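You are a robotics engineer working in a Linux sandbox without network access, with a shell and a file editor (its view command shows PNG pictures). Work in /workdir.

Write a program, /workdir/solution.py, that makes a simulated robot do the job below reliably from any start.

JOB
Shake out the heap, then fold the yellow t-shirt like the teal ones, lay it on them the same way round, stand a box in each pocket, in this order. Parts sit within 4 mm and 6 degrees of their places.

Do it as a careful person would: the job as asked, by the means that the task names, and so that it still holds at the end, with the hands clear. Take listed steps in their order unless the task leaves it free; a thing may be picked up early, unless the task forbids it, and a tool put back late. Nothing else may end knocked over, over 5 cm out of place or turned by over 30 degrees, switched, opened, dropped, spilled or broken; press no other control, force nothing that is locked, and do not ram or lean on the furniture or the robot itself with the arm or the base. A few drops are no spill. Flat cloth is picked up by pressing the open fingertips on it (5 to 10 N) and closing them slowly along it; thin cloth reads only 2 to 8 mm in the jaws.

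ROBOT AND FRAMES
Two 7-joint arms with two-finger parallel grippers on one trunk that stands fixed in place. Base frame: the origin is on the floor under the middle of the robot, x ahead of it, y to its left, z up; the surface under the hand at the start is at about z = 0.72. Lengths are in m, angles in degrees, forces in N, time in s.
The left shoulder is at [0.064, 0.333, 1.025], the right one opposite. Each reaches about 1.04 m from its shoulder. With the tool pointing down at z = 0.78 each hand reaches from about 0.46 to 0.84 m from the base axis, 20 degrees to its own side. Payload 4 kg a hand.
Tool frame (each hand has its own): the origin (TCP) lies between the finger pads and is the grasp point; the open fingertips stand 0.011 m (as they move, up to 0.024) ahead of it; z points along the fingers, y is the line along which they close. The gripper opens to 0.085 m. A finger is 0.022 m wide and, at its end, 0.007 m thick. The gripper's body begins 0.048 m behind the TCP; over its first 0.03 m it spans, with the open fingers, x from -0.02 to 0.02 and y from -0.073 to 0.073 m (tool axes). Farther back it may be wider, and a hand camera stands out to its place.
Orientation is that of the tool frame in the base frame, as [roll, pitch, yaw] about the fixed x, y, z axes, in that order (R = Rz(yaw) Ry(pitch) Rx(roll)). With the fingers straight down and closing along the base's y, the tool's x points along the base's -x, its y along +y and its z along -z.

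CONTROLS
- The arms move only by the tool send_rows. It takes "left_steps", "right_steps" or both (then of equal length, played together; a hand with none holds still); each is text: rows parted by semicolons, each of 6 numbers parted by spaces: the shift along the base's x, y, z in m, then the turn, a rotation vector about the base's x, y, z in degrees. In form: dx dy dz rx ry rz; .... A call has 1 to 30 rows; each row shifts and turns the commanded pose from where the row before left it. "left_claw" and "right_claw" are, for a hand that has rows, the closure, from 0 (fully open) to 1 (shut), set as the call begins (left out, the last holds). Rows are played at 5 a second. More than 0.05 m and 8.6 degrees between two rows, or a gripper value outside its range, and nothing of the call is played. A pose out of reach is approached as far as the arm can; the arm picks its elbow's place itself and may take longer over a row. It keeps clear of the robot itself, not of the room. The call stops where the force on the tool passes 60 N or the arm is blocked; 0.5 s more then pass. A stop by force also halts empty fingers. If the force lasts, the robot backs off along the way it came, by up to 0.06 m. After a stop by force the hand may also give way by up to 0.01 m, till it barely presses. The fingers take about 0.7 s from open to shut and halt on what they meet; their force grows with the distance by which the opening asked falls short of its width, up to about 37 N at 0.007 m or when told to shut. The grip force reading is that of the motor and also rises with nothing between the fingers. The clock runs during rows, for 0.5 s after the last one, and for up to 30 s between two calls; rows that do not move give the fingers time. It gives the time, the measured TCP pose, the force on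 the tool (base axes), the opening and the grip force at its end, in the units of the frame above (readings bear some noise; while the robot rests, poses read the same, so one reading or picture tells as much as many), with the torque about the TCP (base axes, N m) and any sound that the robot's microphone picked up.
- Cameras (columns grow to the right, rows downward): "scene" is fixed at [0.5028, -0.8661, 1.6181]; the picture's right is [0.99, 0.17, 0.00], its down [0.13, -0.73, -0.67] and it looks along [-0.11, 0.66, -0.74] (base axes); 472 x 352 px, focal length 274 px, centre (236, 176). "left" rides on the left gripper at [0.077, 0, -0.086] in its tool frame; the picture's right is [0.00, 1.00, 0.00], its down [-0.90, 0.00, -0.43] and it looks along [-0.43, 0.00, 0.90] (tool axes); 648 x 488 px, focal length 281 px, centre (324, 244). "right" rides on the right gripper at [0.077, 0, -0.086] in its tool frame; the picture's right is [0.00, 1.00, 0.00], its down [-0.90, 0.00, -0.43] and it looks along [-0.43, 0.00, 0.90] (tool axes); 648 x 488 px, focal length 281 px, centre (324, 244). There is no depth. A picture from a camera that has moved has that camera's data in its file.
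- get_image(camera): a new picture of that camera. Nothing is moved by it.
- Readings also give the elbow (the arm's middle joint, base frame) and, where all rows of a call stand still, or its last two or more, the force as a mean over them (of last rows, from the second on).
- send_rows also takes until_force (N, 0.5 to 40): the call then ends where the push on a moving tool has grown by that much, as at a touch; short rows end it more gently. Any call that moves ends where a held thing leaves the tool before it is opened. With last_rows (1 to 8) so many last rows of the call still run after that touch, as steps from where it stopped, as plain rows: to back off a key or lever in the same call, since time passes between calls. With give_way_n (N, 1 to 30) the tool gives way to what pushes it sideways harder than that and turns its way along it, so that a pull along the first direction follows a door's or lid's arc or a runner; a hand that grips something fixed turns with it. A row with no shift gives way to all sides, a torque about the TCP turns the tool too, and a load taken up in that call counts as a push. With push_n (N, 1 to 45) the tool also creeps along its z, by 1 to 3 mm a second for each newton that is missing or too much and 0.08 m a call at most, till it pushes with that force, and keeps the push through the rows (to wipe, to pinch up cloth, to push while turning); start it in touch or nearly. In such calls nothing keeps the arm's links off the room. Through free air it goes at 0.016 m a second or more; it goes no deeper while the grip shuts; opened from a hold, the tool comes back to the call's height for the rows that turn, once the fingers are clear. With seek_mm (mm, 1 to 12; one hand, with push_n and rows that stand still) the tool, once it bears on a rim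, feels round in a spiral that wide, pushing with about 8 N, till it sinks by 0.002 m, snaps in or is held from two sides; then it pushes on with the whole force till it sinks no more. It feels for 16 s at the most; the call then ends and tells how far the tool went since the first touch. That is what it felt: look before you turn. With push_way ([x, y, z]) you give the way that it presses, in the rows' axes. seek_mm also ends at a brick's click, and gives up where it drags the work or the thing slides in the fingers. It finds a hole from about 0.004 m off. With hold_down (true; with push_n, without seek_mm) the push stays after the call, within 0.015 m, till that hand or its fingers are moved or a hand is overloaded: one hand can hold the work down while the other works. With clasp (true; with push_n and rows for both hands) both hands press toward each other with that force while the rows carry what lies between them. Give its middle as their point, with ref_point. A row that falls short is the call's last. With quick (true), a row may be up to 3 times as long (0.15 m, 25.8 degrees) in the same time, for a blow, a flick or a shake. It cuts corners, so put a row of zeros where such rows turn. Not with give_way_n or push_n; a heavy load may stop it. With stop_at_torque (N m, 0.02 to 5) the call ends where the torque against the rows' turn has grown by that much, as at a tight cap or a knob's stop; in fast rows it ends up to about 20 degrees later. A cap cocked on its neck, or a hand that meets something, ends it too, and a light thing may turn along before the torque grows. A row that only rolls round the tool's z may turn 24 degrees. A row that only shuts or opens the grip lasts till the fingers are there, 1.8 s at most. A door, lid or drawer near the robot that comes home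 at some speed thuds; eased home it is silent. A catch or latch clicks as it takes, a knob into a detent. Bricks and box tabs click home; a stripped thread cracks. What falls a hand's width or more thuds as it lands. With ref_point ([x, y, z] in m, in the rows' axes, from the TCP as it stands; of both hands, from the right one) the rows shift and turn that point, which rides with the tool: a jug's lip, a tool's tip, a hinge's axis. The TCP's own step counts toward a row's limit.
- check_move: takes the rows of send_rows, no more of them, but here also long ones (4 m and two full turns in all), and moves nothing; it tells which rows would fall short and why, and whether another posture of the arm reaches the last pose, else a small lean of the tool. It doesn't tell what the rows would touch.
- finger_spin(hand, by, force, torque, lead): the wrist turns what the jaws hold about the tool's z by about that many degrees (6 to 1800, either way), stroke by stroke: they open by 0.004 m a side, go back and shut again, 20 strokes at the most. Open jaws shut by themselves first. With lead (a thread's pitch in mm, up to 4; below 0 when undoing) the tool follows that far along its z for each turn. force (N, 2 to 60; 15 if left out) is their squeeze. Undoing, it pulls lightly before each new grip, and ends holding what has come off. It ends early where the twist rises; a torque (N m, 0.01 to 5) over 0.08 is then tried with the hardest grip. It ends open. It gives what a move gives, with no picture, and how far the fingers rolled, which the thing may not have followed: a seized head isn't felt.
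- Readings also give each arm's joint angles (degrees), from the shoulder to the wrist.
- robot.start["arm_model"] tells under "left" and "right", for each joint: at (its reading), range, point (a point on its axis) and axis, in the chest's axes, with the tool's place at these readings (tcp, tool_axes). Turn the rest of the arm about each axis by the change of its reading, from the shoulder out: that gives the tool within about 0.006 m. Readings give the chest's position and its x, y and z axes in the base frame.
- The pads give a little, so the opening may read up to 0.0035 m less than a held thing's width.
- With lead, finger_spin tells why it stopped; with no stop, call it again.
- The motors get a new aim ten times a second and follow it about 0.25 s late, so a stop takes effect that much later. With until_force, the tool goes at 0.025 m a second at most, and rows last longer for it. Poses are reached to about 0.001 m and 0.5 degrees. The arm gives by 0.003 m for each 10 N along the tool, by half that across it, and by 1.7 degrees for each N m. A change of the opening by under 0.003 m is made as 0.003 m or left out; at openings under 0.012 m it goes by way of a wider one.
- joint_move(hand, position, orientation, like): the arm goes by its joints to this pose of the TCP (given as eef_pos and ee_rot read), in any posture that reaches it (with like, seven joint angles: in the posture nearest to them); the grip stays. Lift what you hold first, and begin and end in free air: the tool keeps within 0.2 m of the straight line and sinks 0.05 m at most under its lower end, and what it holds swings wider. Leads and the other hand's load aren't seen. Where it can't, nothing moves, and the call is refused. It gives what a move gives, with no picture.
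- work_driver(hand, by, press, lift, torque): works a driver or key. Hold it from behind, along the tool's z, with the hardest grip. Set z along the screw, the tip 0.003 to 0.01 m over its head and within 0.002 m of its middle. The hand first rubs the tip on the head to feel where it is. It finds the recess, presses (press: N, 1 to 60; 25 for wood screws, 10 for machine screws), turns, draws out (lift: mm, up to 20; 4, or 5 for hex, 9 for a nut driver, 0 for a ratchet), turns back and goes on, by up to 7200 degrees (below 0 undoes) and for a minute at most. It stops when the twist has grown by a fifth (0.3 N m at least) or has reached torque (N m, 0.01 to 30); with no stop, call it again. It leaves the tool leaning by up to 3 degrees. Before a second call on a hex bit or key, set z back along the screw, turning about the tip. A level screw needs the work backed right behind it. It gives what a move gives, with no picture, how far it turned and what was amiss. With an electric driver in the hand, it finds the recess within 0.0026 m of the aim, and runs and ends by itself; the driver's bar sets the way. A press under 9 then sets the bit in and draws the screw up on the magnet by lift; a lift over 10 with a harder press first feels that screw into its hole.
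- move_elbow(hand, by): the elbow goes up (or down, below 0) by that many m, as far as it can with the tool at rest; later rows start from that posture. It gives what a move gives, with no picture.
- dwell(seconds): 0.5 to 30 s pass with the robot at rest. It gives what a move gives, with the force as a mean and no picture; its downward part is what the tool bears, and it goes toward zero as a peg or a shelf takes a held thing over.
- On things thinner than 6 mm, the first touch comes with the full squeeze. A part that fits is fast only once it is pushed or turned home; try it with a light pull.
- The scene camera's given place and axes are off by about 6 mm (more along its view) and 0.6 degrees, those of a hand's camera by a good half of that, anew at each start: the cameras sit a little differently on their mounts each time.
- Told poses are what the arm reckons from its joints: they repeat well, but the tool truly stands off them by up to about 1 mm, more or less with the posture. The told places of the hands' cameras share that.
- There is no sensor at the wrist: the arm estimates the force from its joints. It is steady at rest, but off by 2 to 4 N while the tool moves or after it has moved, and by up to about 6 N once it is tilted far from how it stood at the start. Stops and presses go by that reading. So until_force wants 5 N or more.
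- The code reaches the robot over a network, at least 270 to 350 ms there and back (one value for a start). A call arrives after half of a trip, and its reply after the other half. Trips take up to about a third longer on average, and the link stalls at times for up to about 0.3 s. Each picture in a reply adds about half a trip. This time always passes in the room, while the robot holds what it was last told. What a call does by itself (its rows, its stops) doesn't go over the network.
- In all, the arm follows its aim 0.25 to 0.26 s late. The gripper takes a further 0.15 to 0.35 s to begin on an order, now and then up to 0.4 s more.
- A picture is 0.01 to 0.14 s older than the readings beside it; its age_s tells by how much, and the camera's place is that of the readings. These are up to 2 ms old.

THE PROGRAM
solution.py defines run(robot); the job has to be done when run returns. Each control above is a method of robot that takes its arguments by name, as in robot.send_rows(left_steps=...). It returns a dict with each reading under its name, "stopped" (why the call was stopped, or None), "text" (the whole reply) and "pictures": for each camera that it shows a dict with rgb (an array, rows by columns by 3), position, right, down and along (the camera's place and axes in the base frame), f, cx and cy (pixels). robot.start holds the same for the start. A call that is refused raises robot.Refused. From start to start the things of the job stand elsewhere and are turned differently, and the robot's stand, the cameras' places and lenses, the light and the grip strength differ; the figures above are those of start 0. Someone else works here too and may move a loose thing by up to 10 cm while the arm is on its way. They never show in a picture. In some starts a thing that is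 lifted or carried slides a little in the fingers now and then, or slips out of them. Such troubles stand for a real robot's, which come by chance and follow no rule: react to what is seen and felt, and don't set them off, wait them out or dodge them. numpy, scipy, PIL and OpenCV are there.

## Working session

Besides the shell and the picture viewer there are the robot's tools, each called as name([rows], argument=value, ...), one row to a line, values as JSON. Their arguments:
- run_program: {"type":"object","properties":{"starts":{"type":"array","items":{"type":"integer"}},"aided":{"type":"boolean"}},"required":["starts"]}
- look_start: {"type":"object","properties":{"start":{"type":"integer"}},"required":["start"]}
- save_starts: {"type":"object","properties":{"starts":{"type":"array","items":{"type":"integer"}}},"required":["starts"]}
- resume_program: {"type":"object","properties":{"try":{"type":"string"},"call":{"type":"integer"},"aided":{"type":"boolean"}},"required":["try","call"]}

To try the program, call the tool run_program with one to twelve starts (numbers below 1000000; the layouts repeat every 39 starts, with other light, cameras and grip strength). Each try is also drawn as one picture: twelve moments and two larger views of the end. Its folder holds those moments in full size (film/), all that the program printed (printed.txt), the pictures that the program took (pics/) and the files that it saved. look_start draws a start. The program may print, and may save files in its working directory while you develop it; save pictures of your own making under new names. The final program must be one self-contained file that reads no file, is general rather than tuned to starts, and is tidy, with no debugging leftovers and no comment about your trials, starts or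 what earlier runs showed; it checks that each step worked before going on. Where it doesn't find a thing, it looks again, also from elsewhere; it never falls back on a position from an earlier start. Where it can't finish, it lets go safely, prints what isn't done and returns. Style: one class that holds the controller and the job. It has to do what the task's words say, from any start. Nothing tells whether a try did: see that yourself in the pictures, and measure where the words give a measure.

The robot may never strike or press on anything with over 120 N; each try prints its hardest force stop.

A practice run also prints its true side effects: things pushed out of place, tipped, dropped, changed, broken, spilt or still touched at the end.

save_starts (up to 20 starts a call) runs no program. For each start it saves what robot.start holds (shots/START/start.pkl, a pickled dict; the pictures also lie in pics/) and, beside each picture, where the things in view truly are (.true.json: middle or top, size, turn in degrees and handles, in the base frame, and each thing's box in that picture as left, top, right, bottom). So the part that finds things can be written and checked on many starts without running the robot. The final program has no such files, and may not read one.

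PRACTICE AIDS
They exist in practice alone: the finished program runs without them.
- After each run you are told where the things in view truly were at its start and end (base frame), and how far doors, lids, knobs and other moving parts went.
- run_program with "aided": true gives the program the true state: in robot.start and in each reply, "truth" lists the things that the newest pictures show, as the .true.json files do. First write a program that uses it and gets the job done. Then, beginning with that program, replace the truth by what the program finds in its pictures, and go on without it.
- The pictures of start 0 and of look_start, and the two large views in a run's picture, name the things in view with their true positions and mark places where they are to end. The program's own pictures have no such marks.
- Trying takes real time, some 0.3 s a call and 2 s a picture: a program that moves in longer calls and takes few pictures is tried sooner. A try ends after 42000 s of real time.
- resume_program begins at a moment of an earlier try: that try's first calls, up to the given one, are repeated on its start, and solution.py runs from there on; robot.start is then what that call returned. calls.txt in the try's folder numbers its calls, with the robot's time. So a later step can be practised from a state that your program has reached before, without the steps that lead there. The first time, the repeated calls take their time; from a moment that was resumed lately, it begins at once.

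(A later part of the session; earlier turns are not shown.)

View /workdir/dev/a.png

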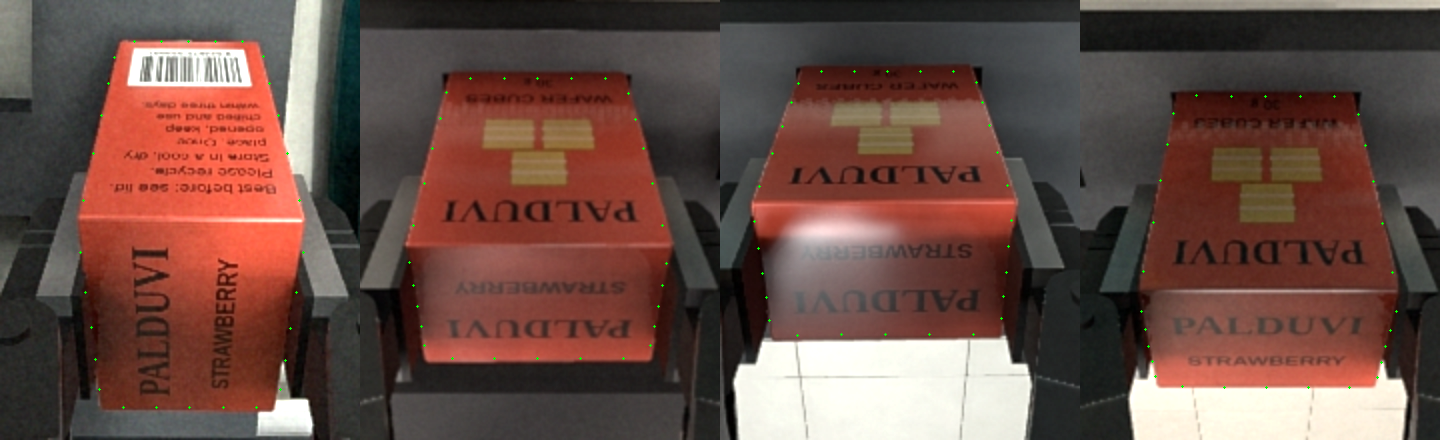

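```bash
cd /workdir/dev; wc -l src/*; cat src/a_core.py
```

```text
  439 src/a_core.py
  362 src/b_cloth.py
  163 src/c_see.py
  297 src/d_boxes.py
   12 src/x1.py
    5 src/x2.py
    5 src/x3.py
   30 src/z_dev.py
 1313 total
"""Shake out and fold the yellow t-shirt, lay it on the teal pile, stand a box in each pocket."""
from types import SimpleNamespace

import cv2
import numpy as np
from scipy import ndimage
from scipy.optimize import least_squares
from scipy.spatial.transform import Rotation

HANDS = ("left", "right")
SIDE = {"left": 1, "right": -1}
OTHER = {"left": "right", "right": "left"}
X, Y, Z = np.eye(3)
TABLE = 0.72

# The robot
SHOULDER = {h: np.array([0.062, 0.332 * SIDE[h], 1.025]) for h in HANDS}
UPPER_ARM, FOREARM, WRIST = 0.4208, 0.3143, 0.3095
CAMERA = np.array([0.077, 0.0, -0.086])
MAX_OPENING = 0.085
TIP = 0.022                 # from the TCP to the ends of nearly shut fingers
CLEAR_ROWS = 285            # below this row a hand camera sees its own fingers

# The shirt
BODY_HALF_WIDTH, BODY_LENGTH = 0.16, 0.44
NECK_LINE = np.array([(0, -0.011), (0.025, -0.009), (0.051, 0), (0.094, -0.024), (0.131, -0.04)])
PILE_TOP = TABLE + 0.046

# The boxes (width, depth, height) and the block of pockets (across it, toward the pile)
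BOX, BOX_ROUNDING = np.array([0.048, 0.034, 0.062]), 0.001
POCKET, BLOCK = np.array([0.0506, 0.0365, 0]), np.array([0.25, 0.12, 0])
POCKETS = np.array([(0.04, 0.057, 0), (-0.04, 0.057, 0), (0.08, 0, 0), (0, 0, 0), (-0.08, 0, 0)])
BLOCK_MIDDLE = np.array([0, 0.028, 0])
POCKET_DEPTH, POCKET_RIM = 0.022, TABLE + 0.026
SEATED_TOP = POCKET_RIM - POCKET_DEPTH + BOX[2]
CARRY_HEIGHT = TABLE + 0.165
SQUEEZE = 0.003             # by this much the jaws are asked to close on a box, which is easily crushed


class Job:
    """The controller of both arms, the seeing, and the steps of the job."""

    class Failed(Exception):
        """A step did not do what it should."""

    def __init__(self, robot):
        self.robot = robot
        self.now = dict(robot.start)
        self.pile = self.collar = self.block = None
        self.gripping = False
        self.mount = {"left": np.zeros(6), "right": np.zeros(6), "scene": np.zeros(6)}

    # ------------------------------------------------------------------ geometry

    @staticmethod
    def way(azimuth):
        return np.array([np.cos(np.radians(azimuth)), np.sin(np.radians(azimuth)), 0.0])

    @staticmethod
    def azimuth(v):
        return np.degrees(np.arctan2(v[1], v[0]))

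    @staticmethod
    def unit(v):
        return v / np.linalg.norm(v)

    @staticmethod
    def wrap(angle, period=360):
        return (angle + period / 2) % period - period / 2

    @staticmethod
    def at(point, z):
        return np.array([point[0], point[1], z])

    @staticmethod
    def slant(toward, angle):
        """The direction that leans from straight down toward a level direction."""
        return np.sin(np.radians(angle)) * toward - np.cos(np.radians(angle)) * Z

    @staticmethod
    def frame(angles):
        """Tool axes for (yaw, tilt, lean). The jaws close along yaw + 90 degrees; tilt lifts
        that line out of the level, and lean swings the fingertips about it, toward yaw."""
        return Rotation.from_euler("ZXY", np.asarray(angles) * [1, 1, -1], degrees=True).as_matrix() * [-1, 1, -1]

    @staticmethod
    def as_pose(tcp, axes):
        """The TCP and the tool's axes as x, y, z, yaw, tilt, lean."""
        angles = np.arctan2([-axes[0, 1], axes[2, 1], -axes[2, 0]], [axes[1, 1], np.hypot(*axes[:2, 1]), -axes[2, 2]])
        return np.r_[tcp, np.degrees(angles)]

    @staticmethod
    def finger_drop(axes, opening):
        """How far the lowest corner of the fingertips lies under the TCP."""
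        ahead = 0.0235 - 0.0125 * (opening / MAX_OPENING) ** 2.6
        return -axes[..., 2, 2] * ahead + abs(axes[..., 2, 0]) * 0.011 + abs(axes[..., 2, 1]) * (opening / 2 + 0.004)

    @staticmethod
    def posture(hand, tcp, axes):
        """Shoulder-to-wrist distance, wrist bend and wrist roll with the elbow up."""
        def dot(a, b):
            return (a * b).sum(-1, keepdims=True)

        along = axes[..., 2]
        arm = tcp - WRIST * along - SHOULDER[hand]
        distance = np.linalg.norm(arm, axis=-1, keepdims=True)
        out = arm / distance
        up = Z - out * out[..., 2:]
        up /= np.linalg.norm(up, axis=-1, keepdims=True) + 1e-9
        span = np.clip(distance, 0.15, UPPER_ARM + FOREARM - 1e-4)
        foot = (UPPER_ARM ** 2 - FOREARM ** 2 + span ** 2) / (2 * span)
        fore = (out * (span - foot) - up * np.sqrt(UPPER_ARM ** 2 - foot ** 2)) / FOREARM
        bend = np.degrees(np.arccos(np.clip(dot(fore, along), -1, 1)))
        roll = np.degrees(np.arctan2(-dot(fore, axes[..., 1]), dot(fore, axes[..., 0])))
        return distance[..., 0], bend[..., 0], roll[..., 0]

    def strain(self, hand, tcp, axes):
        """Zero where the arm reaches the pose with room to spare, clear of the table, of the
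        robot's trunk and of the tall things that stand behind the tray and to its right."""
        distance, bend, roll = self.posture(hand, tcp, axes)
        camera, wrist = tcp + axes @ CAMERA, tcp - WRIST * axes[..., 2]
        excess = [1000 * (distance - 0.708), 1000 * (0.262 - distance), 3 * (bend - 108), abs(roll) - 160,
                  1000 * (TABLE + 0.052 - camera[..., 2]), 1000 * np.minimum(0.24 - wrist[..., 0], 1.2 - wrist[..., 2])]
        if self.pile is not None:
            for point in (camera, wrist):
                excess.append(1000 * ((point - self.pile - [0.165, 0.3, 0.06]) * [1, -1, 1]).min(-1))
                excess.append(1000 * (self.pile[1] - 0.44 - point[..., 1]))
        return sum(np.maximum(e, 0) for e in excess)

    def fit(self, hand, place, wish, yaw, level=False):
        """The pose with the fingertips at place that leans from the wished finger direction no more than
        the arm's reach demands, and its cost. With level, the jaws keep the wish's own tilt if they can."""
        tilt, lean = (g.ravel() for g in np.meshgrid(np.arange(-60, 61, 3.0), np.arange(-66, 67, 3.0)))
        angles = np.c_[np.full_like(tilt, yaw), tilt, lean]
        axes = self.frame(angles)
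        tcp = place - TIP * axes[..., 2]
        tcp[:, 2] = place[2] + self.finger_drop(axes, 0)
        cost = np.degrees(np.arccos(np.clip(axes[..., 2] @ self.unit(wish), -1, 1))) + 100 * self.strain(hand, tcp, axes)
        if level:
            cost += 30 * abs(tilt - 3 * round(np.degrees(np.arcsin(self.unit(wish) @ self.way(yaw + 90))) / 3))
        k = np.argmin(cost)
        return np.r_[tcp[k], angles[k]], cost[k] + 0.05 * abs(self.posture(hand, tcp[k], axes[k])[2])

    def plan(self, hand, points, closing, slack=0, camera=None):
        """Poses that take the fingertips through points of (place, wished finger direction[, turn]).
        The jaws close along the azimuth `closing`, give or take `slack`; `camera` is its better side."""
        options = []
        for offset in np.arange(-slack, slack + 1, 15.0):
            for yaw in (closing + offset - 90, closing + offset + 90):
                poses, costs = zip(*(self.fit(hand, place, wish, yaw + sum(turn), level=i == 0)
                                     for i, (place, wish, *turn) in enumerate(points)))
                wrong_side = camera is not None and self.way(yaw) @ camera > 0
                options.append((np.mean(costs) + 0.5 * abs(offset) + 40 * wrong_side, list(poses)))
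        return min(options, key=lambda option: option[0])[1]

    def view_pose(self, hand, target, distance, slope=12):
        """The pose from which the hand's camera sees the target in the clear part of its picture."""
        options = []
        for more in range(-18, 40, 3):
            heading = self.azimuth(target - SHOULDER[hand]) * np.clip(more / 9, 0, 1)
            angles = np.array([heading + 180, 0, -(slope + more + 10)])
            axes = self.frame(angles)
            tcp = target - distance * self.slant(self.way(heading), slope + more) - axes @ CAMERA
            options.append((100 * self.strain(hand, tcp, axes) + abs(more), np.r_[tcp, angles]))
        return min(options, key=lambda option: option[0])[1]

    # ------------------------------------------------------------------ moving

    def pose(self, hand):
        """The hand's pose as x, y, z, yaw, tilt, lean."""
        axes = Rotation.from_euler("xyz", self.now[hand + "_ee_rot"], degrees=True).as_matrix()
        return self.as_pose(self.now[hand + "_eef_pos"], axes)

    def shifted(self, hand, shift):
        return self.pose(hand) + np.r_[shift, 0, 0, 0]

    def eased(self, hand, shift):
        """The shifted pose, leaning a little where the arm would otherwise run out of reach."""
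        pose = self.shifted(hand, shift)
        axes = self.frame(pose[3:])
        if self.strain(hand, pose[:3], axes) < 8:
            return pose
        place = self.at(pose[:3] + TIP * axes[:, 2], pose[2] - self.finger_drop(axes, 0))
        return self.fit(hand, place, axes[:, 2], pose[3])[0]

    def fingertips(self, hand):
        pose = self.pose(hand)
        return pose[:3] + TIP * self.frame(pose[3:])[:, 2]

    def gap(self, hand):
        return self.now[hand + "_finger_gap"]

    def unwound(self, hand, pose):
        """The same pose with its yaw within the wrist's one turn."""
        pose = np.array(pose, float)
        wrist = pose[:3] - WRIST * self.frame(pose[3:])[:, 2]
        neutral = 180 + np.clip(self.azimuth(wrist - SHOULDER[hand]), -100, 100)
        pose[3] = neutral + self.wrap(pose[3] - neutral)
        return pose

    def send(self, rows, openings=None, **options):
        """Plays rows of any number. Returns why they were stopped, or None."""
        claws = {h + "_claw": float(np.clip(1 - w / MAX_OPENING, 0, 1)) for h, w in (openings or {}).items()}
        for first in range(0, len(next(iter(rows.values()))), 30):
            steps = {h + "_steps": ";".join(" ".join(f"{v:.5f}" for v in row) for row in r[first:first + 30])
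                     for h, r in rows.items()}
            self.now.update(self.robot.send_rows(**steps, **claws, **options))
            if self.now["stopped"]:
                break
        return self.now["stopped"]

    def move(self, ways, openings=None, step=0.045, rest=0, **options):
        """Takes the hands through their lists of poses together, in straight lines."""
        tracks = {h: [self.unwound(h, self.pose(h))] for h in ways}
        for goals in zip(*ways.values()):
            legs = {h: (tracks[h][-1], self.unwound(h, goal)) for h, goal in zip(ways, goals)}
            count = int(max(max(np.linalg.norm((b - a)[:3]) / step, self.turn_bound(b - a) / 8.2)
                            for a, b in legs.values())) + 1
            for h, (a, b) in legs.items():
                tracks[h] += [a + (b - a) * (i + 1) / count for i in range(count)]
        rows = {}
        for h, track in tracks.items():
            track = np.array(track + track[-1:] * rest)
            turned = Rotation.from_matrix(self.frame(track[:, 3:]))
            rows[h] = np.c_[np.diff(track[:, :3], axis=0), (turned[1:] * turned[:-1].inv()).as_rotvec(degrees=True)]
        return self.send(rows, openings, **options)

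    @staticmethod
    def turn_bound(change):
        """No turn that changes yaw, tilt and lean by this much is larger."""
        yaw, tilt, lean = abs(change[3:])
        return np.hypot(tilt, yaw + lean)

    def go(self, ways, openings=None, **options):
        """A move that has to get through."""
        stopped = self.move(ways, openings, **options)
        if stopped:
            raise self.Failed(f"a move was stopped: {stopped}")

    def jaws(self, openings, rows=1):
        self.send({h: np.zeros((rows, 6)) for h in openings}, openings)

    def swing_to(self, hand, pose):
        """Goes to a pose by the joints, ending with the elbow up and the wrist unwound."""
        axes = self.frame(pose[3:])
        _, bend, roll = self.posture(hand, pose[:3], axes)
        heading = self.azimuth(pose[:3] - WRIST * axes[:, 2] - SHOULDER[hand])
        like = [-SIDE[hand] * heading, 35, 0, 80, 0, bend, SIDE[hand] * roll]
        try:
            self.now.update(self.robot.joint_move(
                hand=hand, position=pose[:3].tolist(), like=[float(v) for v in like],
                orientation=Rotation.from_matrix(axes).as_euler("xyz", degrees=True).tolist()))
        except self.robot.Refused:
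            self.go({hand: [pose]})

    def stand(self, poses):
        """Takes empty hands to poses in free air, and puts right a wrist or an elbow that has turned over."""
        self.move({h: [pose] for h, pose in poses.items()}, dict.fromkeys(poses, MAX_OPENING))
        for h, pose in poses.items():
            joints = self.wrap(np.array(self.now[h + "_joint angles"]))
            if max(abs(joints[[2, 4]])) > 60 or joints[5] < 0 or np.linalg.norm((self.pose(h) - pose)[:3]) > 0.02:
                print("reset", h, joints.round())
                self.swing_to(h, pose)

    # ------------------------------------------------------------------ seeing

    def picture(self, camera):
        """A new picture, with its colours measured against the pale table."""
        picture = SimpleNamespace(**self.robot.get_image(camera=camera)["pictures"][camera])
        return self.remounted(self.balanced(picture), self.mount[camera])

    @staticmethod
    def balanced(picture):
        for name in ("position", "right", "down", "along"):
            setattr(picture, name, np.array(getattr(picture, name), float))
        colour = cv2.GaussianBlur(np.asarray(picture.rgb, np.float32), (0, 0), 0.7) + 4
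        sample = colour[:CLEAR_ROWS:4, ::4].reshape(-1, 3)
        pale = (sample.max(1) < 1.35 * sample.min(1)) & (sample.mean(1) >= np.percentile(sample.mean(1), 60))
        picture.colour = colour / np.median(sample[pale] if pale.any() else sample, axis=0)
        red, green, blue = cv2.split(picture.colour)
        redness = np.maximum(red - green - 0.5 * abs(green - blue), 0)
        orange = ndimage.binary_fill_holes(redness > 0.1)
        unprinted = ndimage.grey_closing(redness, 5).clip(0.35) * ndimage.binary_erosion(orange, iterations=2)
        picture.brightness, picture.redness, picture.orange = green, np.maximum(redness, unprinted), np.float32(orange)
        return picture

    @staticmethod
    def remounted(picture, change):
        """The picture with its camera shifted (m) and turned (rad) in its own axes."""
        axes = np.c_[picture.right, picture.down, picture.along]
        moved = SimpleNamespace(**vars(picture))
        moved.position = picture.position + axes @ change[:3]
        moved.right, moved.down, moved.along = (axes @ Rotation.from_rotvec(change[3:]).as_matrix()).T
        return moved

    @staticmethod
    def project(picture, points):
        """Columns and rows at which points appear."""
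        ray = points - picture.position
        depth = np.maximum(ray @ picture.along, 1e-3)
        return np.stack([ray @ picture.right / depth * picture.f + picture.cx - 0.5,
                         ray @ picture.down / depth * picture.f + picture.cy - 0.5], -1)

    def sample(self, picture, points):
        """The colours at a grid of points; black outside the picture."""
        pixels = self.project(picture, points).astype(np.float32)
        return cv2.remap(picture.colour, pixels[..., 0], pixels[..., 1], cv2.INTER_LINEAR)

    def top_view(self, picture, centre, half, cell=0.002):
        """The picture as seen from straight above, on the level of centre: (points, colours)."""
        ticks = np.arange(-half, half, cell)
        points = centre + ticks[:, None, None] * X + ticks[None, :, None] * Y
        return points, self.sample(picture, points)

    @staticmethod
    def is_yellow(c):
        return (c[..., 2] < 0.62 * c[..., 1]) & (c[..., 0] > 1.03 * c[..., 1]) & (c[..., 0] < 1.45 * c[..., 1])

    @staticmethod
    def is_teal(c):
        return (c[..., 0] < 0.62 * c[..., 1]) & (abs(c[..., 2] - 1.05 * c[..., 1]) < 0.13 * c[..., 1])

    def patch(self, picture, test, centre, half=0.5, least=0.008):
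        """The largest patch of a colour on the level of centre, or None."""
        cell = 0.002
        points, colour = self.top_view(picture, centre, half, cell)
        mask = ndimage.binary_opening(ndimage.binary_closing(test(colour), iterations=2), iterations=1)
        labels, count = ndimage.label(ndimage.binary_fill_holes(mask))
        if count == 0:
            return None
        mask = labels == 1 + np.argmax(np.bincount(labels.ravel())[1:])
        if mask.sum() * cell ** 2 < least:
            return None
        rim = cv2.findContours(mask.astype(np.uint8), cv2.RETR_EXTERNAL, cv2.CHAIN_APPROX_NONE)[0][0][:, 0]
        outline = self.resampled(points[rim[:, 1], rim[:, 0]], cell)
        pixels = self.project(picture, outline)
        whole = pixels.min() > 5 and pixels[:, 0].max() < 2 * picture.cx - 5 and pixels[:, 1].max() < CLEAR_ROWS + 5
        return SimpleNamespace(points=points[mask], colour=colour[mask], outline=outline, whole=whole,
                               centre=points[mask].mean(0), area=mask.sum() * cell ** 2)

    @staticmethod
    def resampled(outline, spacing):
        """A closed outline, smoothed, anticlockwise, with evenly spaced points."""
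        outline = ndimage.gaussian_filter1d(outline, 1.0, axis=0, mode="wrap")
        if np.cross(outline, np.roll(outline, -1, axis=0))[:, 2].sum() < 0:
            outline = outline[::-1]
        closed = np.vstack([outline, outline[:1]])
        run = np.r_[0, np.cumsum(np.linalg.norm(np.diff(closed, axis=0), axis=1))]
        ticks = np.arange(0, run[-1], spacing)
        return np.stack([np.interp(ticks, run, closed[:, k]) for k in range(3)], -1)

    @staticmethod
    def corners(patch, arm=0.024, bluntest=140):
        """The outline's outward corners: where, how sharp, and which way is inward."""
        outline, k = patch.outline, int(arm / 0.002)
        back, ahead = np.roll(outline, k, axis=0) - outline, np.roll(outline, -k, axis=0) - outline
        angle = np.degrees(np.arctan2(np.cross(ahead, back)[:, 2], (ahead * back).sum(1))) % 360
        peaks = (angle <= ndimage.minimum_filter1d(angle, 2 * k + 1, mode="wrap")) & (angle < bluntest)
        inward = (back + ahead) / (np.linalg.norm(back + ahead, axis=1, keepdims=True) + 1e-9)
        return [SimpleNamespace(index=i, place=outline[i], angle=angle[i], inward=inward[i])
                for i in np.flatnonzero(peaks)]

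    def find_hem(self, shirt):
        """The shirt's frame from its hem, a straight edge between two straight sides, or None."""
        outline = shirt.outline
        rolled = np.vstack([outline] * 3)
        best = None
        candidates = self.corners(shirt, arm=0.04, bluntest=135)
        for a in candidates:
            for b in candidates:
                run = (b.index - a.index) % len(outline)
                if not 0.22 < np.linalg.norm(b.place - a.place) < 0.345 or run > 190:
                    continue
                i, j = a.index + len(outline), a.index + len(outline) + run
                edges = [self.fit_line(e) for e in (rolled[i - 90:i - 25], rolled[i + 20:j - 20], rolled[j + 25:j + 90])]
                first, hem, second = edges
                if max(abs(first.way @ hem.way), abs(second.way @ hem.way)) > 0.4 or first.way @ second.way > -0.93:
                    continue
                ends = [self.crossing(first, hem), self.crossing(second, hem)]
                missing = [np.linalg.norm(outline - end, axis=1).min() for end in ends]
                rough = max(e.rough for e in edges)
                width = np.linalg.norm(ends[1] - ends[0])
                if rough < 0.008 and 0.265 < width < 0.35 and (best is None or rough < best.rough):
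                    up = self.unit(second.way - first.way)
                    best = SimpleNamespace(ends=ends, missing=missing, rough=rough, width=width, up=up,
                                           across=np.cross(Z, up), origin=(ends[0] + ends[1]) / 2,
                                           skew=abs(up @ hem.way))
        return best

    def find_neck(self, shirt):
        """The shirt's frame from its neckline, a hollow between two sloping shoulders, or None."""
        tips, count = self.corners(shirt, arm=0.016, bluntest=155), len(shirt.outline)
        necks = []
        for a, b in zip(tips, tips[1:] + tips[:1]):
            run = (b.index - a.index) % count
            if not 0.082 < np.linalg.norm(b.place - a.place) < 0.118 or run > 64:
                continue
            across = self.unit(b.place - a.place)
            neck = SimpleNamespace(origin=(a.place + b.place) / 2, across=across, up=np.cross(across, Z),
                                   line=shirt.outline[(a.index + np.arange(-70, run + 71)) % count])
            u, v = self.local(neck.line[50:-50], neck)
            misfit = v - np.interp(abs(u), *NECK_LINE.T)
            neck.rough = np.std(misfit - np.polyfit(u, misfit, 1)[0] * u)
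            if neck.rough < 0.006 and v[len(v) // 2] < -0.004 and abs(self.local(shirt.centre, neck)[0]) < 0.05:
                necks.append(neck)
        return min(necks, key=lambda n: n.rough, default=None)

    @staticmethod
    def fit_line(points):
        middle = points.mean(0)
        way = np.linalg.svd(points - middle, full_matrices=False)[2][0]
        way = way * np.sign(way @ (points[-1] - points[0]))
        return SimpleNamespace(middle=middle, way=way, rough=abs((points - middle) @ np.cross(Z, way)).max())

    @staticmethod
    def crossing(a, b):
        normal = np.cross(Z, b.way)
        return a.middle + a.way * ((b.middle - a.middle) @ normal) / (a.way @ normal)

    @staticmethod
    def local(points, frame):
        """Points as (across, up) in the shirt's frame."""
        return (points - frame.origin) @ frame.across, (points - frame.origin) @ frame.up

    def body_cover(self, shirt, hem):
        """The share of a flat shirt's body that the patch covers, on its poorer side."""
        u, v = self.local(shirt.points, hem)
        inside = (abs(u) < 0.15) & (v > 0.01) & (v < np.minimum(0.41, 0.44 - 0.4 * abs(u)))
        whole = 0.075 * 0.40 + 0.075 * 0.385
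        return min((inside & (u * side > 0)).sum() for side in (1, -1)) * 0.002 ** 2 / whole

    def print_share(self, shirt, frame, low, high):
        """The share of a band down the shirt's middle that is printed rather than plain."""
        u, v = self.local(shirt.points, frame)
        band = shirt.colour[(abs(u) < 0.06) & (v > low) & (v < high)]
        if len(band) == 0:
            return 0.0
        blueness = band[:, 2] / band[:, 1]
        return float(np.mean(blueness > np.median(blueness) + 0.1))
```

```bash
cd /workdir/dev; cat src/c_see.py; cat p8.py; cat off.py
```

```text
    # ------------------------------------------------------------------ measuring pockets and boxes

    @staticmethod
    def read(image, pixels):
        """A one-channel image's values at any array of pixels."""
        return ndimage.map_coordinates(image, [pixels[..., 1], pixels[..., 0]], order=1, mode="nearest")

    @staticmethod
    def in_view(picture, pixels, rows=CLEAR_ROWS):
        return (pixels.min(-1) > 2) & (pixels[..., 0] < 2 * picture.cx - 3) & (pixels[..., 1] < rows)

    def edge_pixels(self, picture, points, along, inside):
        """Where points on edges appear, and the ways across these edges, away from inside."""
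        pixels = self.project(picture, points)
        normals = (self.project(picture, points + 0.001 * along) - pixels)[..., ::-1] * [1, -1]
        normals *= np.sign(((pixels - self.project(picture, inside)) * normals).sum(-1, keepdims=True))
        return pixels, normals / (np.linalg.norm(normals, axis=-1, keepdims=True) + 1e-9)

    def fit_edges(self, pictures, shade, model, spread, reaches):
        """Changes a model, by about `spread` at most, till its edges lie where a shade of the pictures
        falls off. Returns the change, and the share of the edges that were found in their places."""
        change, share = np.zeros(len(spread)), 0.0
        for reach in reaches:
            steps, found = np.arange(-reach, reach + 0.1, 0.25), []
            for picture in pictures:
                pixels, normals, used = model(change, picture)
                values = self.read(getattr(picture, shade), pixels[:, None] + steps[:, None] * normals[:, None])
                fall = -4 * ndimage.gaussian_filter1d(values, 2, order=1, mode="nearest")
                peak = np.argmax(fall * (1 - 0.5 * (steps / reach) ** 2), axis=1)
                found.append((pixels + steps[peak, None] * normals, normals, used, used & (fall.max(1) > 0.02)))

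            def misses(c):
                return np.concatenate([((model(c, picture)[0] - pixels) * normals).sum(1)[clear]
                                       for picture, (pixels, normals, _, clear) in zip(pictures, found)])

            change = least_squares(lambda c: np.r_[misses(c), 0.5 * c / spread], change, x_scale=spread,
                                   loss="cauchy", f_scale=reach / 3, max_nfev=15).x
            share = (abs(misses(change)) < 1).sum() / max(sum(used.sum() for _, _, used, _ in found), 1)
        return change, share

    def pockets(self, block):
        """The middles of the pockets' floors. A block is x, y, z and yaw."""
        return block[:3] - POCKET_DEPTH * Z + POCKETS @ self.upright(block[3]).T

    @staticmethod
    def upright(yaw):
        return Rotation.from_euler("z", yaw, degrees=True).as_matrix()

    def rim_edges(self, picture, block):
        """The edges of the block's grey top. Beyond each lies a darker wall, or else a paler floor."""
        axes = self.upright(block[3])
        outward = np.repeat([X, -X, Y, -Y], 5, axis=0)
        along = np.cross(Z, outward)
        ring = outward / 2 + along * np.tile(np.linspace(-0.36, 0.36, 5), 4)[:, None]
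        points = block[:3] + np.vstack([*(POCKETS[:, None] + ring * POCKET), BLOCK_MIDDLE + ring * BLOCK]) @ axes.T
        beyond = np.vstack([-outward] * len(POCKETS) + [outward]) @ axes.T
        wall = ((picture.position - points) * beyond).sum(1, keepdims=True) / (picture.position[2] - block[2])
        pixels, normals = self.edge_pixels(picture, points, np.cross(Z, beyond), points - 0.01 * beyond * np.sign(wall))
        hidden = sum(self.read(picture.orange, pixels + step * normals) for step in (-4, 0, 4)) > 0
        return pixels, normals, self.in_view(picture, pixels) & ~hidden & (abs(wall[:, 0] - 0.035) > 0.045)

    def refit_block(self, pictures, block, spread, reaches):
        change, share = self.fit_edges(pictures, "brightness", lambda c, p: self.rim_edges(p, block + c),
                                       np.array([spread, spread, 0.0005, 300 * spread]), reaches)
        return block + change, share

    def find_block(self, picture, near, yaw):
        """The block's rough place: where its pockets are pale, or hold boxes, and all round them is dark."""
        points, colour = self.top_view(picture, self.at(near, POCKET_RIM), 0.25)
        pale = np.minimum(ndimage.uniform_filter(colour[..., 0], 4), 0.9)

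        def beside(image, offset):
            return np.roll(image, -np.round(offset[:2] / 0.002).astype(int), (0, 1))

        options = []
        for turned in yaw + np.arange(-15, 16, 3.0):
            axes = self.upright(turned)
            hole = np.min([pale - (beside(pale, d) + beside(pale, -d)) / 2 for d in (axes * (POCKET / 2 + 0.009)).T[:2]], 0)
            score = np.sum([np.minimum(beside(hole, middle), 0.25) for middle in POCKETS @ axes.T], 0)
            score = ndimage.uniform_filter(score, 5)
            options.append((score.max(), np.r_[points.reshape(-1, 3)[score.argmax()], turned]))
        score, block = max(options, key=lambda option: option[0])
        return block if score > 0.8 else None

    def box_edges(self, picture, centre, axes, rows=CLEAR_ROWS):
        """Points on the edges of a box, or of many, and which of them lie on its outline."""
        sides = np.array([np.roll([0, a, b], k) for k in range(3) for a in (1, -1) for b in (1, -1)]).repeat(5, 0)
        along = 1.0 - abs(sides)
        points = (sides / 2 + along * np.tile(np.linspace(-0.4, 0.4, 5), 12)[:, None]) * (BOX - 2 * BOX_ROUNDING)
        centre, turned = centre[..., None, :], np.swapaxes(axes, -1, -2)
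        facing = ((picture.position - centre) @ axes * sides > BOX / 2).sum(-1)
        pixels, normals = self.edge_pixels(picture, centre + points @ turned, along @ turned, centre)
        pixels += normals * BOX_ROUNDING * picture.f / ((centre + points @ turned - picture.position) @ picture.along)[..., None]
        return pixels, normals, (facing == 1) & self.in_view(picture, pixels, rows)

    def refit_box(self, pictures, box, spread, reaches=(6, 4, 2, 2), rows=CLEAR_ROWS):
        """The box moved onto its outline in the pictures; spread is in m and degrees, in its own axes."""
        def moved(change):
            return (box.centre + box.axes @ change[:3],
                    box.axes @ Rotation.from_rotvec(change[3:], degrees=True).as_matrix())

        change, share = self.fit_edges(pictures, "redness", lambda c, p: self.box_edges(p, *moved(c), rows),
                                       np.array(spread, float), reaches)
        centre, axes = moved(change)
        return SimpleNamespace(centre=centre, axes=axes, share=share)

    def resting(self, yaws, tilts=(90,)):
        """The axes of a box that stands, or is tipped onto its back or its side, at each yaw."""
        rests = Rotation.from_rotvec([0 * X] + [tilt * way for tilt in tilts for way in (X, Y)], degrees=True).as_matrix()
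        return np.array([self.upright(yaw) @ rest for rest in rests for yaw in yaws])

    def find_box(self, pictures, foot):
        """The box whose outline fits the pictures best near a point on the surface, or None.
        On the block it may hang in a pocket at any slant."""
        ticks = np.arange(-0.021, 0.022, 0.003)
        lifts, tilts = ((0, -0.012), (90, 25, -25, 55, -55)) if foot[2] == POCKET_RIM else ((0.002,), (90,))
        places = foot + np.stack(np.meshgrid(ticks, ticks, lifts), -1).reshape(-1, 3)
        masks = [ndimage.gaussian_filter(picture.orange, 1) for picture in pictures]
        guesses = []
        for axes in self.resting(range(0, 180, 12), tilts):
            centres, score = places + abs(axes[2]) @ BOX / 2 * Z, 0
            for picture, mask in zip(pictures, masks):
                pixels, normals, used = self.box_edges(picture, centres, axes)
                step = 2 * self.read(mask, pixels - 3 * normals) - self.read(mask, pixels + 3 * normals)
                score = score + (step * used).sum(1) / np.maximum(used.sum(1), 20)
            guesses.append((score.max(), SimpleNamespace(centre=centres[score.argmax()], axes=axes)))
        guesses.sort(key=lambda guess: -guess[0])
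        box = max((self.refit_box(pictures, guess, [0.005] * 3 + [6] * 3) for _, guess in guesses[:5]),
                  key=lambda box: box.share)
        if self.top_sign(pictures, box) < (0 if box.axes[2, 2] < 0.7 else -0.5):
            box.axes = box.axes * [1, -1, -1]
        return box if box.share > 0.5 else None

    def top_sign(self, pictures, box):
        """Above zero where the print is the right way up: the stack of wafers on a broad face
        narrows upward, and the barcode on a narrow face is at the bottom."""
        marks = {0: [(0, u, v) for u in (-0.005, 0, 0.005) for v in (-0.022, -0.019)],
                 1: [(u, 0, v) for u, v in ((-0.01, -0.007), (-0.01, -0.004), (0.01, -0.007), (0.01, -0.004),
                                            (-0.003, 0.012), (0.003, 0.012))]}
        signs = []
        for picture in pictures:
            view = self.unit(picture.position - box.centre) @ box.axes
            k = int(abs(view[1]) > abs(view[0]))
            face = np.array(marks[k]) + np.sign(view[k]) * BOX[k] / 2 * np.eye(3)[k]
            pale, plain = (self.read(picture.redness, self.project(picture, box.centre + face * flip @ box.axes.T)).mean()
                           for flip in ([1, 1, 1], [1, 1, -1]))
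            signs.append((plain - pale) / (plain + pale + 0.1) * (abs(view[k]) > 0.3))
        return np.mean(signs)

    def orange(self, pictures, points):
        """Which points are orange in every picture that shows them, glare aside, and in two at least."""
        orange, other = np.zeros((2,) + points.shape[:-1])
        reds = orange > 0
        for picture in pictures:
            pixels = self.project(picture, points)
            shown = self.in_view(picture, pixels)
            red = self.read(picture.orange, pixels) > 0.5
            glare = self.read(picture.brightness, pixels) > 1.12
            orange += shown * np.maximum(red, 0.5 * glare)
            other += shown & ~red & ~glare
            reds |= shown & red
        return reds & (orange > 1) & (other == 0)
from off import *
import re
from scipy.spatial.transform import Rotation as R
M=mod('a_core.py','b_cloth.py','c_see.py','d_boxes.py'); ims=[]
for s in (7,6,5,21):
    J=M.Job(NS(start={})); S=shots(f'017_start{s}'); L=open(f'../runs/017_start{s}/log.txt').read().split('\n')
    v=re.findall(r'\[([^\]]*)\]',[l for l in L if 'calib' in l][0]); blk=np.array(v[0].split(),float); m=np.array(v[1].split(),float); n=0
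    for i,l in enumerate(L):
        if ' tried ' in l and float(l.split()[3])>0.0025:
            k=int(l.split()[0][1:]); p=J.remounted(pic(J,S[k]),m); pose=np.array(eval(re.search(r'\| r (\[[^\]]*\])',l)[1]),float); pose[:3]/=1e3
            fl=J.pockets(blk); j=np.linalg.norm(fl-pose[:3],axis=1).argmin(); cl=np.array([1,0,0] if float(re.search(r'gap (\S+)',l)[1])>.04 else [0,1,0])
            b2,sh=J.refit_block([p],blk,.001,(8,4,3))
            bx=J.refit_box([p],NS(centre=fl[j]+[0,0,.053],axes=J.upright(blk[3])),np.r_[.005-.004*cl,1+6*cl],(36,18,8,4,3),410)
            low=(bx.centre+(np.array([[a,b,-1] for a in (1,-1) for b in (1,-1)])*M.BOX/2)@bx.axes.T)
            n+=1
            if n%5==1: print(s,k,'w',cl@M.BOX,'bottom',((low.mean(0)-J.pockets(b2)[j]-[0,0,.022])*1e3).round(1),'lowest',((low[:,2].min()-b2[2])*1e3).round(1),'rot',R.from_matrix(bx.axes@J.upright(b2[3]).T).as_rotvec(degrees=True).round(1),round(bx.share,2),round(sh,2))
            if n==1:
                im=cv2.resize(p.rgb[190:410,234:414,::-1],None,fx=2,fy=2); im=np.clip(im*1.7,0,255).astype('u1'); u,nn,U=J.box_edges(p,bx.centre,bx.axes,410)
                for q in u[U]: cv2.circle(im,(int(round((q[0]-234)*2+.5)),int(round((q[1]-190)*2+.5))),1,(0,255,0),-1)
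                ims.append(im)
            if n>18: break
grid(ims,4)
import sys,types,json,glob,cv2,numpy as np
from types import SimpleNamespace as NS
def mod(*parts):
    m=types.ModuleType('m'); exec(compile(''.join(open('/workdir/dev/src/'+p).read() for p in parts),'src','exec'),m.__dict__); return m
def pic(J,f):
    p=NS(**json.load(open(f[:-4]+'.json'))); p.rgb=cv2.imread(f)[:,:,::-1].copy(); return J.balanced(p)
def things(s): return json.load(open(f'/workdir/shots/{s%39}/pics/000_scene.true.json'))['things']
def tray(s): return np.array([t for t in things(s) if t['name']=='prize tray'][0]['centre'])
def canvas(J,p,c,half=0.3,res=0.002):
    pts,col=J.top_view(p,np.array(c,float),half,res); im=np.clip(col*200,0,255).astype('u1')[::-1,::-1,::-1].copy(); n=im.shape[0]
    return im,lambda q:(int(round(n-1-(q[1]-c[1]+half)/res)),int(round(n-1-(q[0]-c[0]+half)/res)))
def grid(ims,k):
    z=ims[0]*0; ims=ims+[z]*(-len(ims)%k); cv2.imwrite('/workdir/dev/a.png',np.vstack([np.hstack(ims[i:i+k]) for i in range(0,len(ims),k)]))
def shots(run):
    """call number -> picture file"""
    d=f'/workdir/runs/{run}'; fs=[f for f in sorted(glob.glob(d+'/pics/*.png'),key=lambda f:int(f.split('/')[-1].split('_')[0])) if not f.split('/')[-1].startswith('000')]
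    ns=[int(l.split()[0]) for l in open(d+'/calls.txt') if 'get_image' in l]
    return dict(zip(ns[-len(fs):],fs))
```

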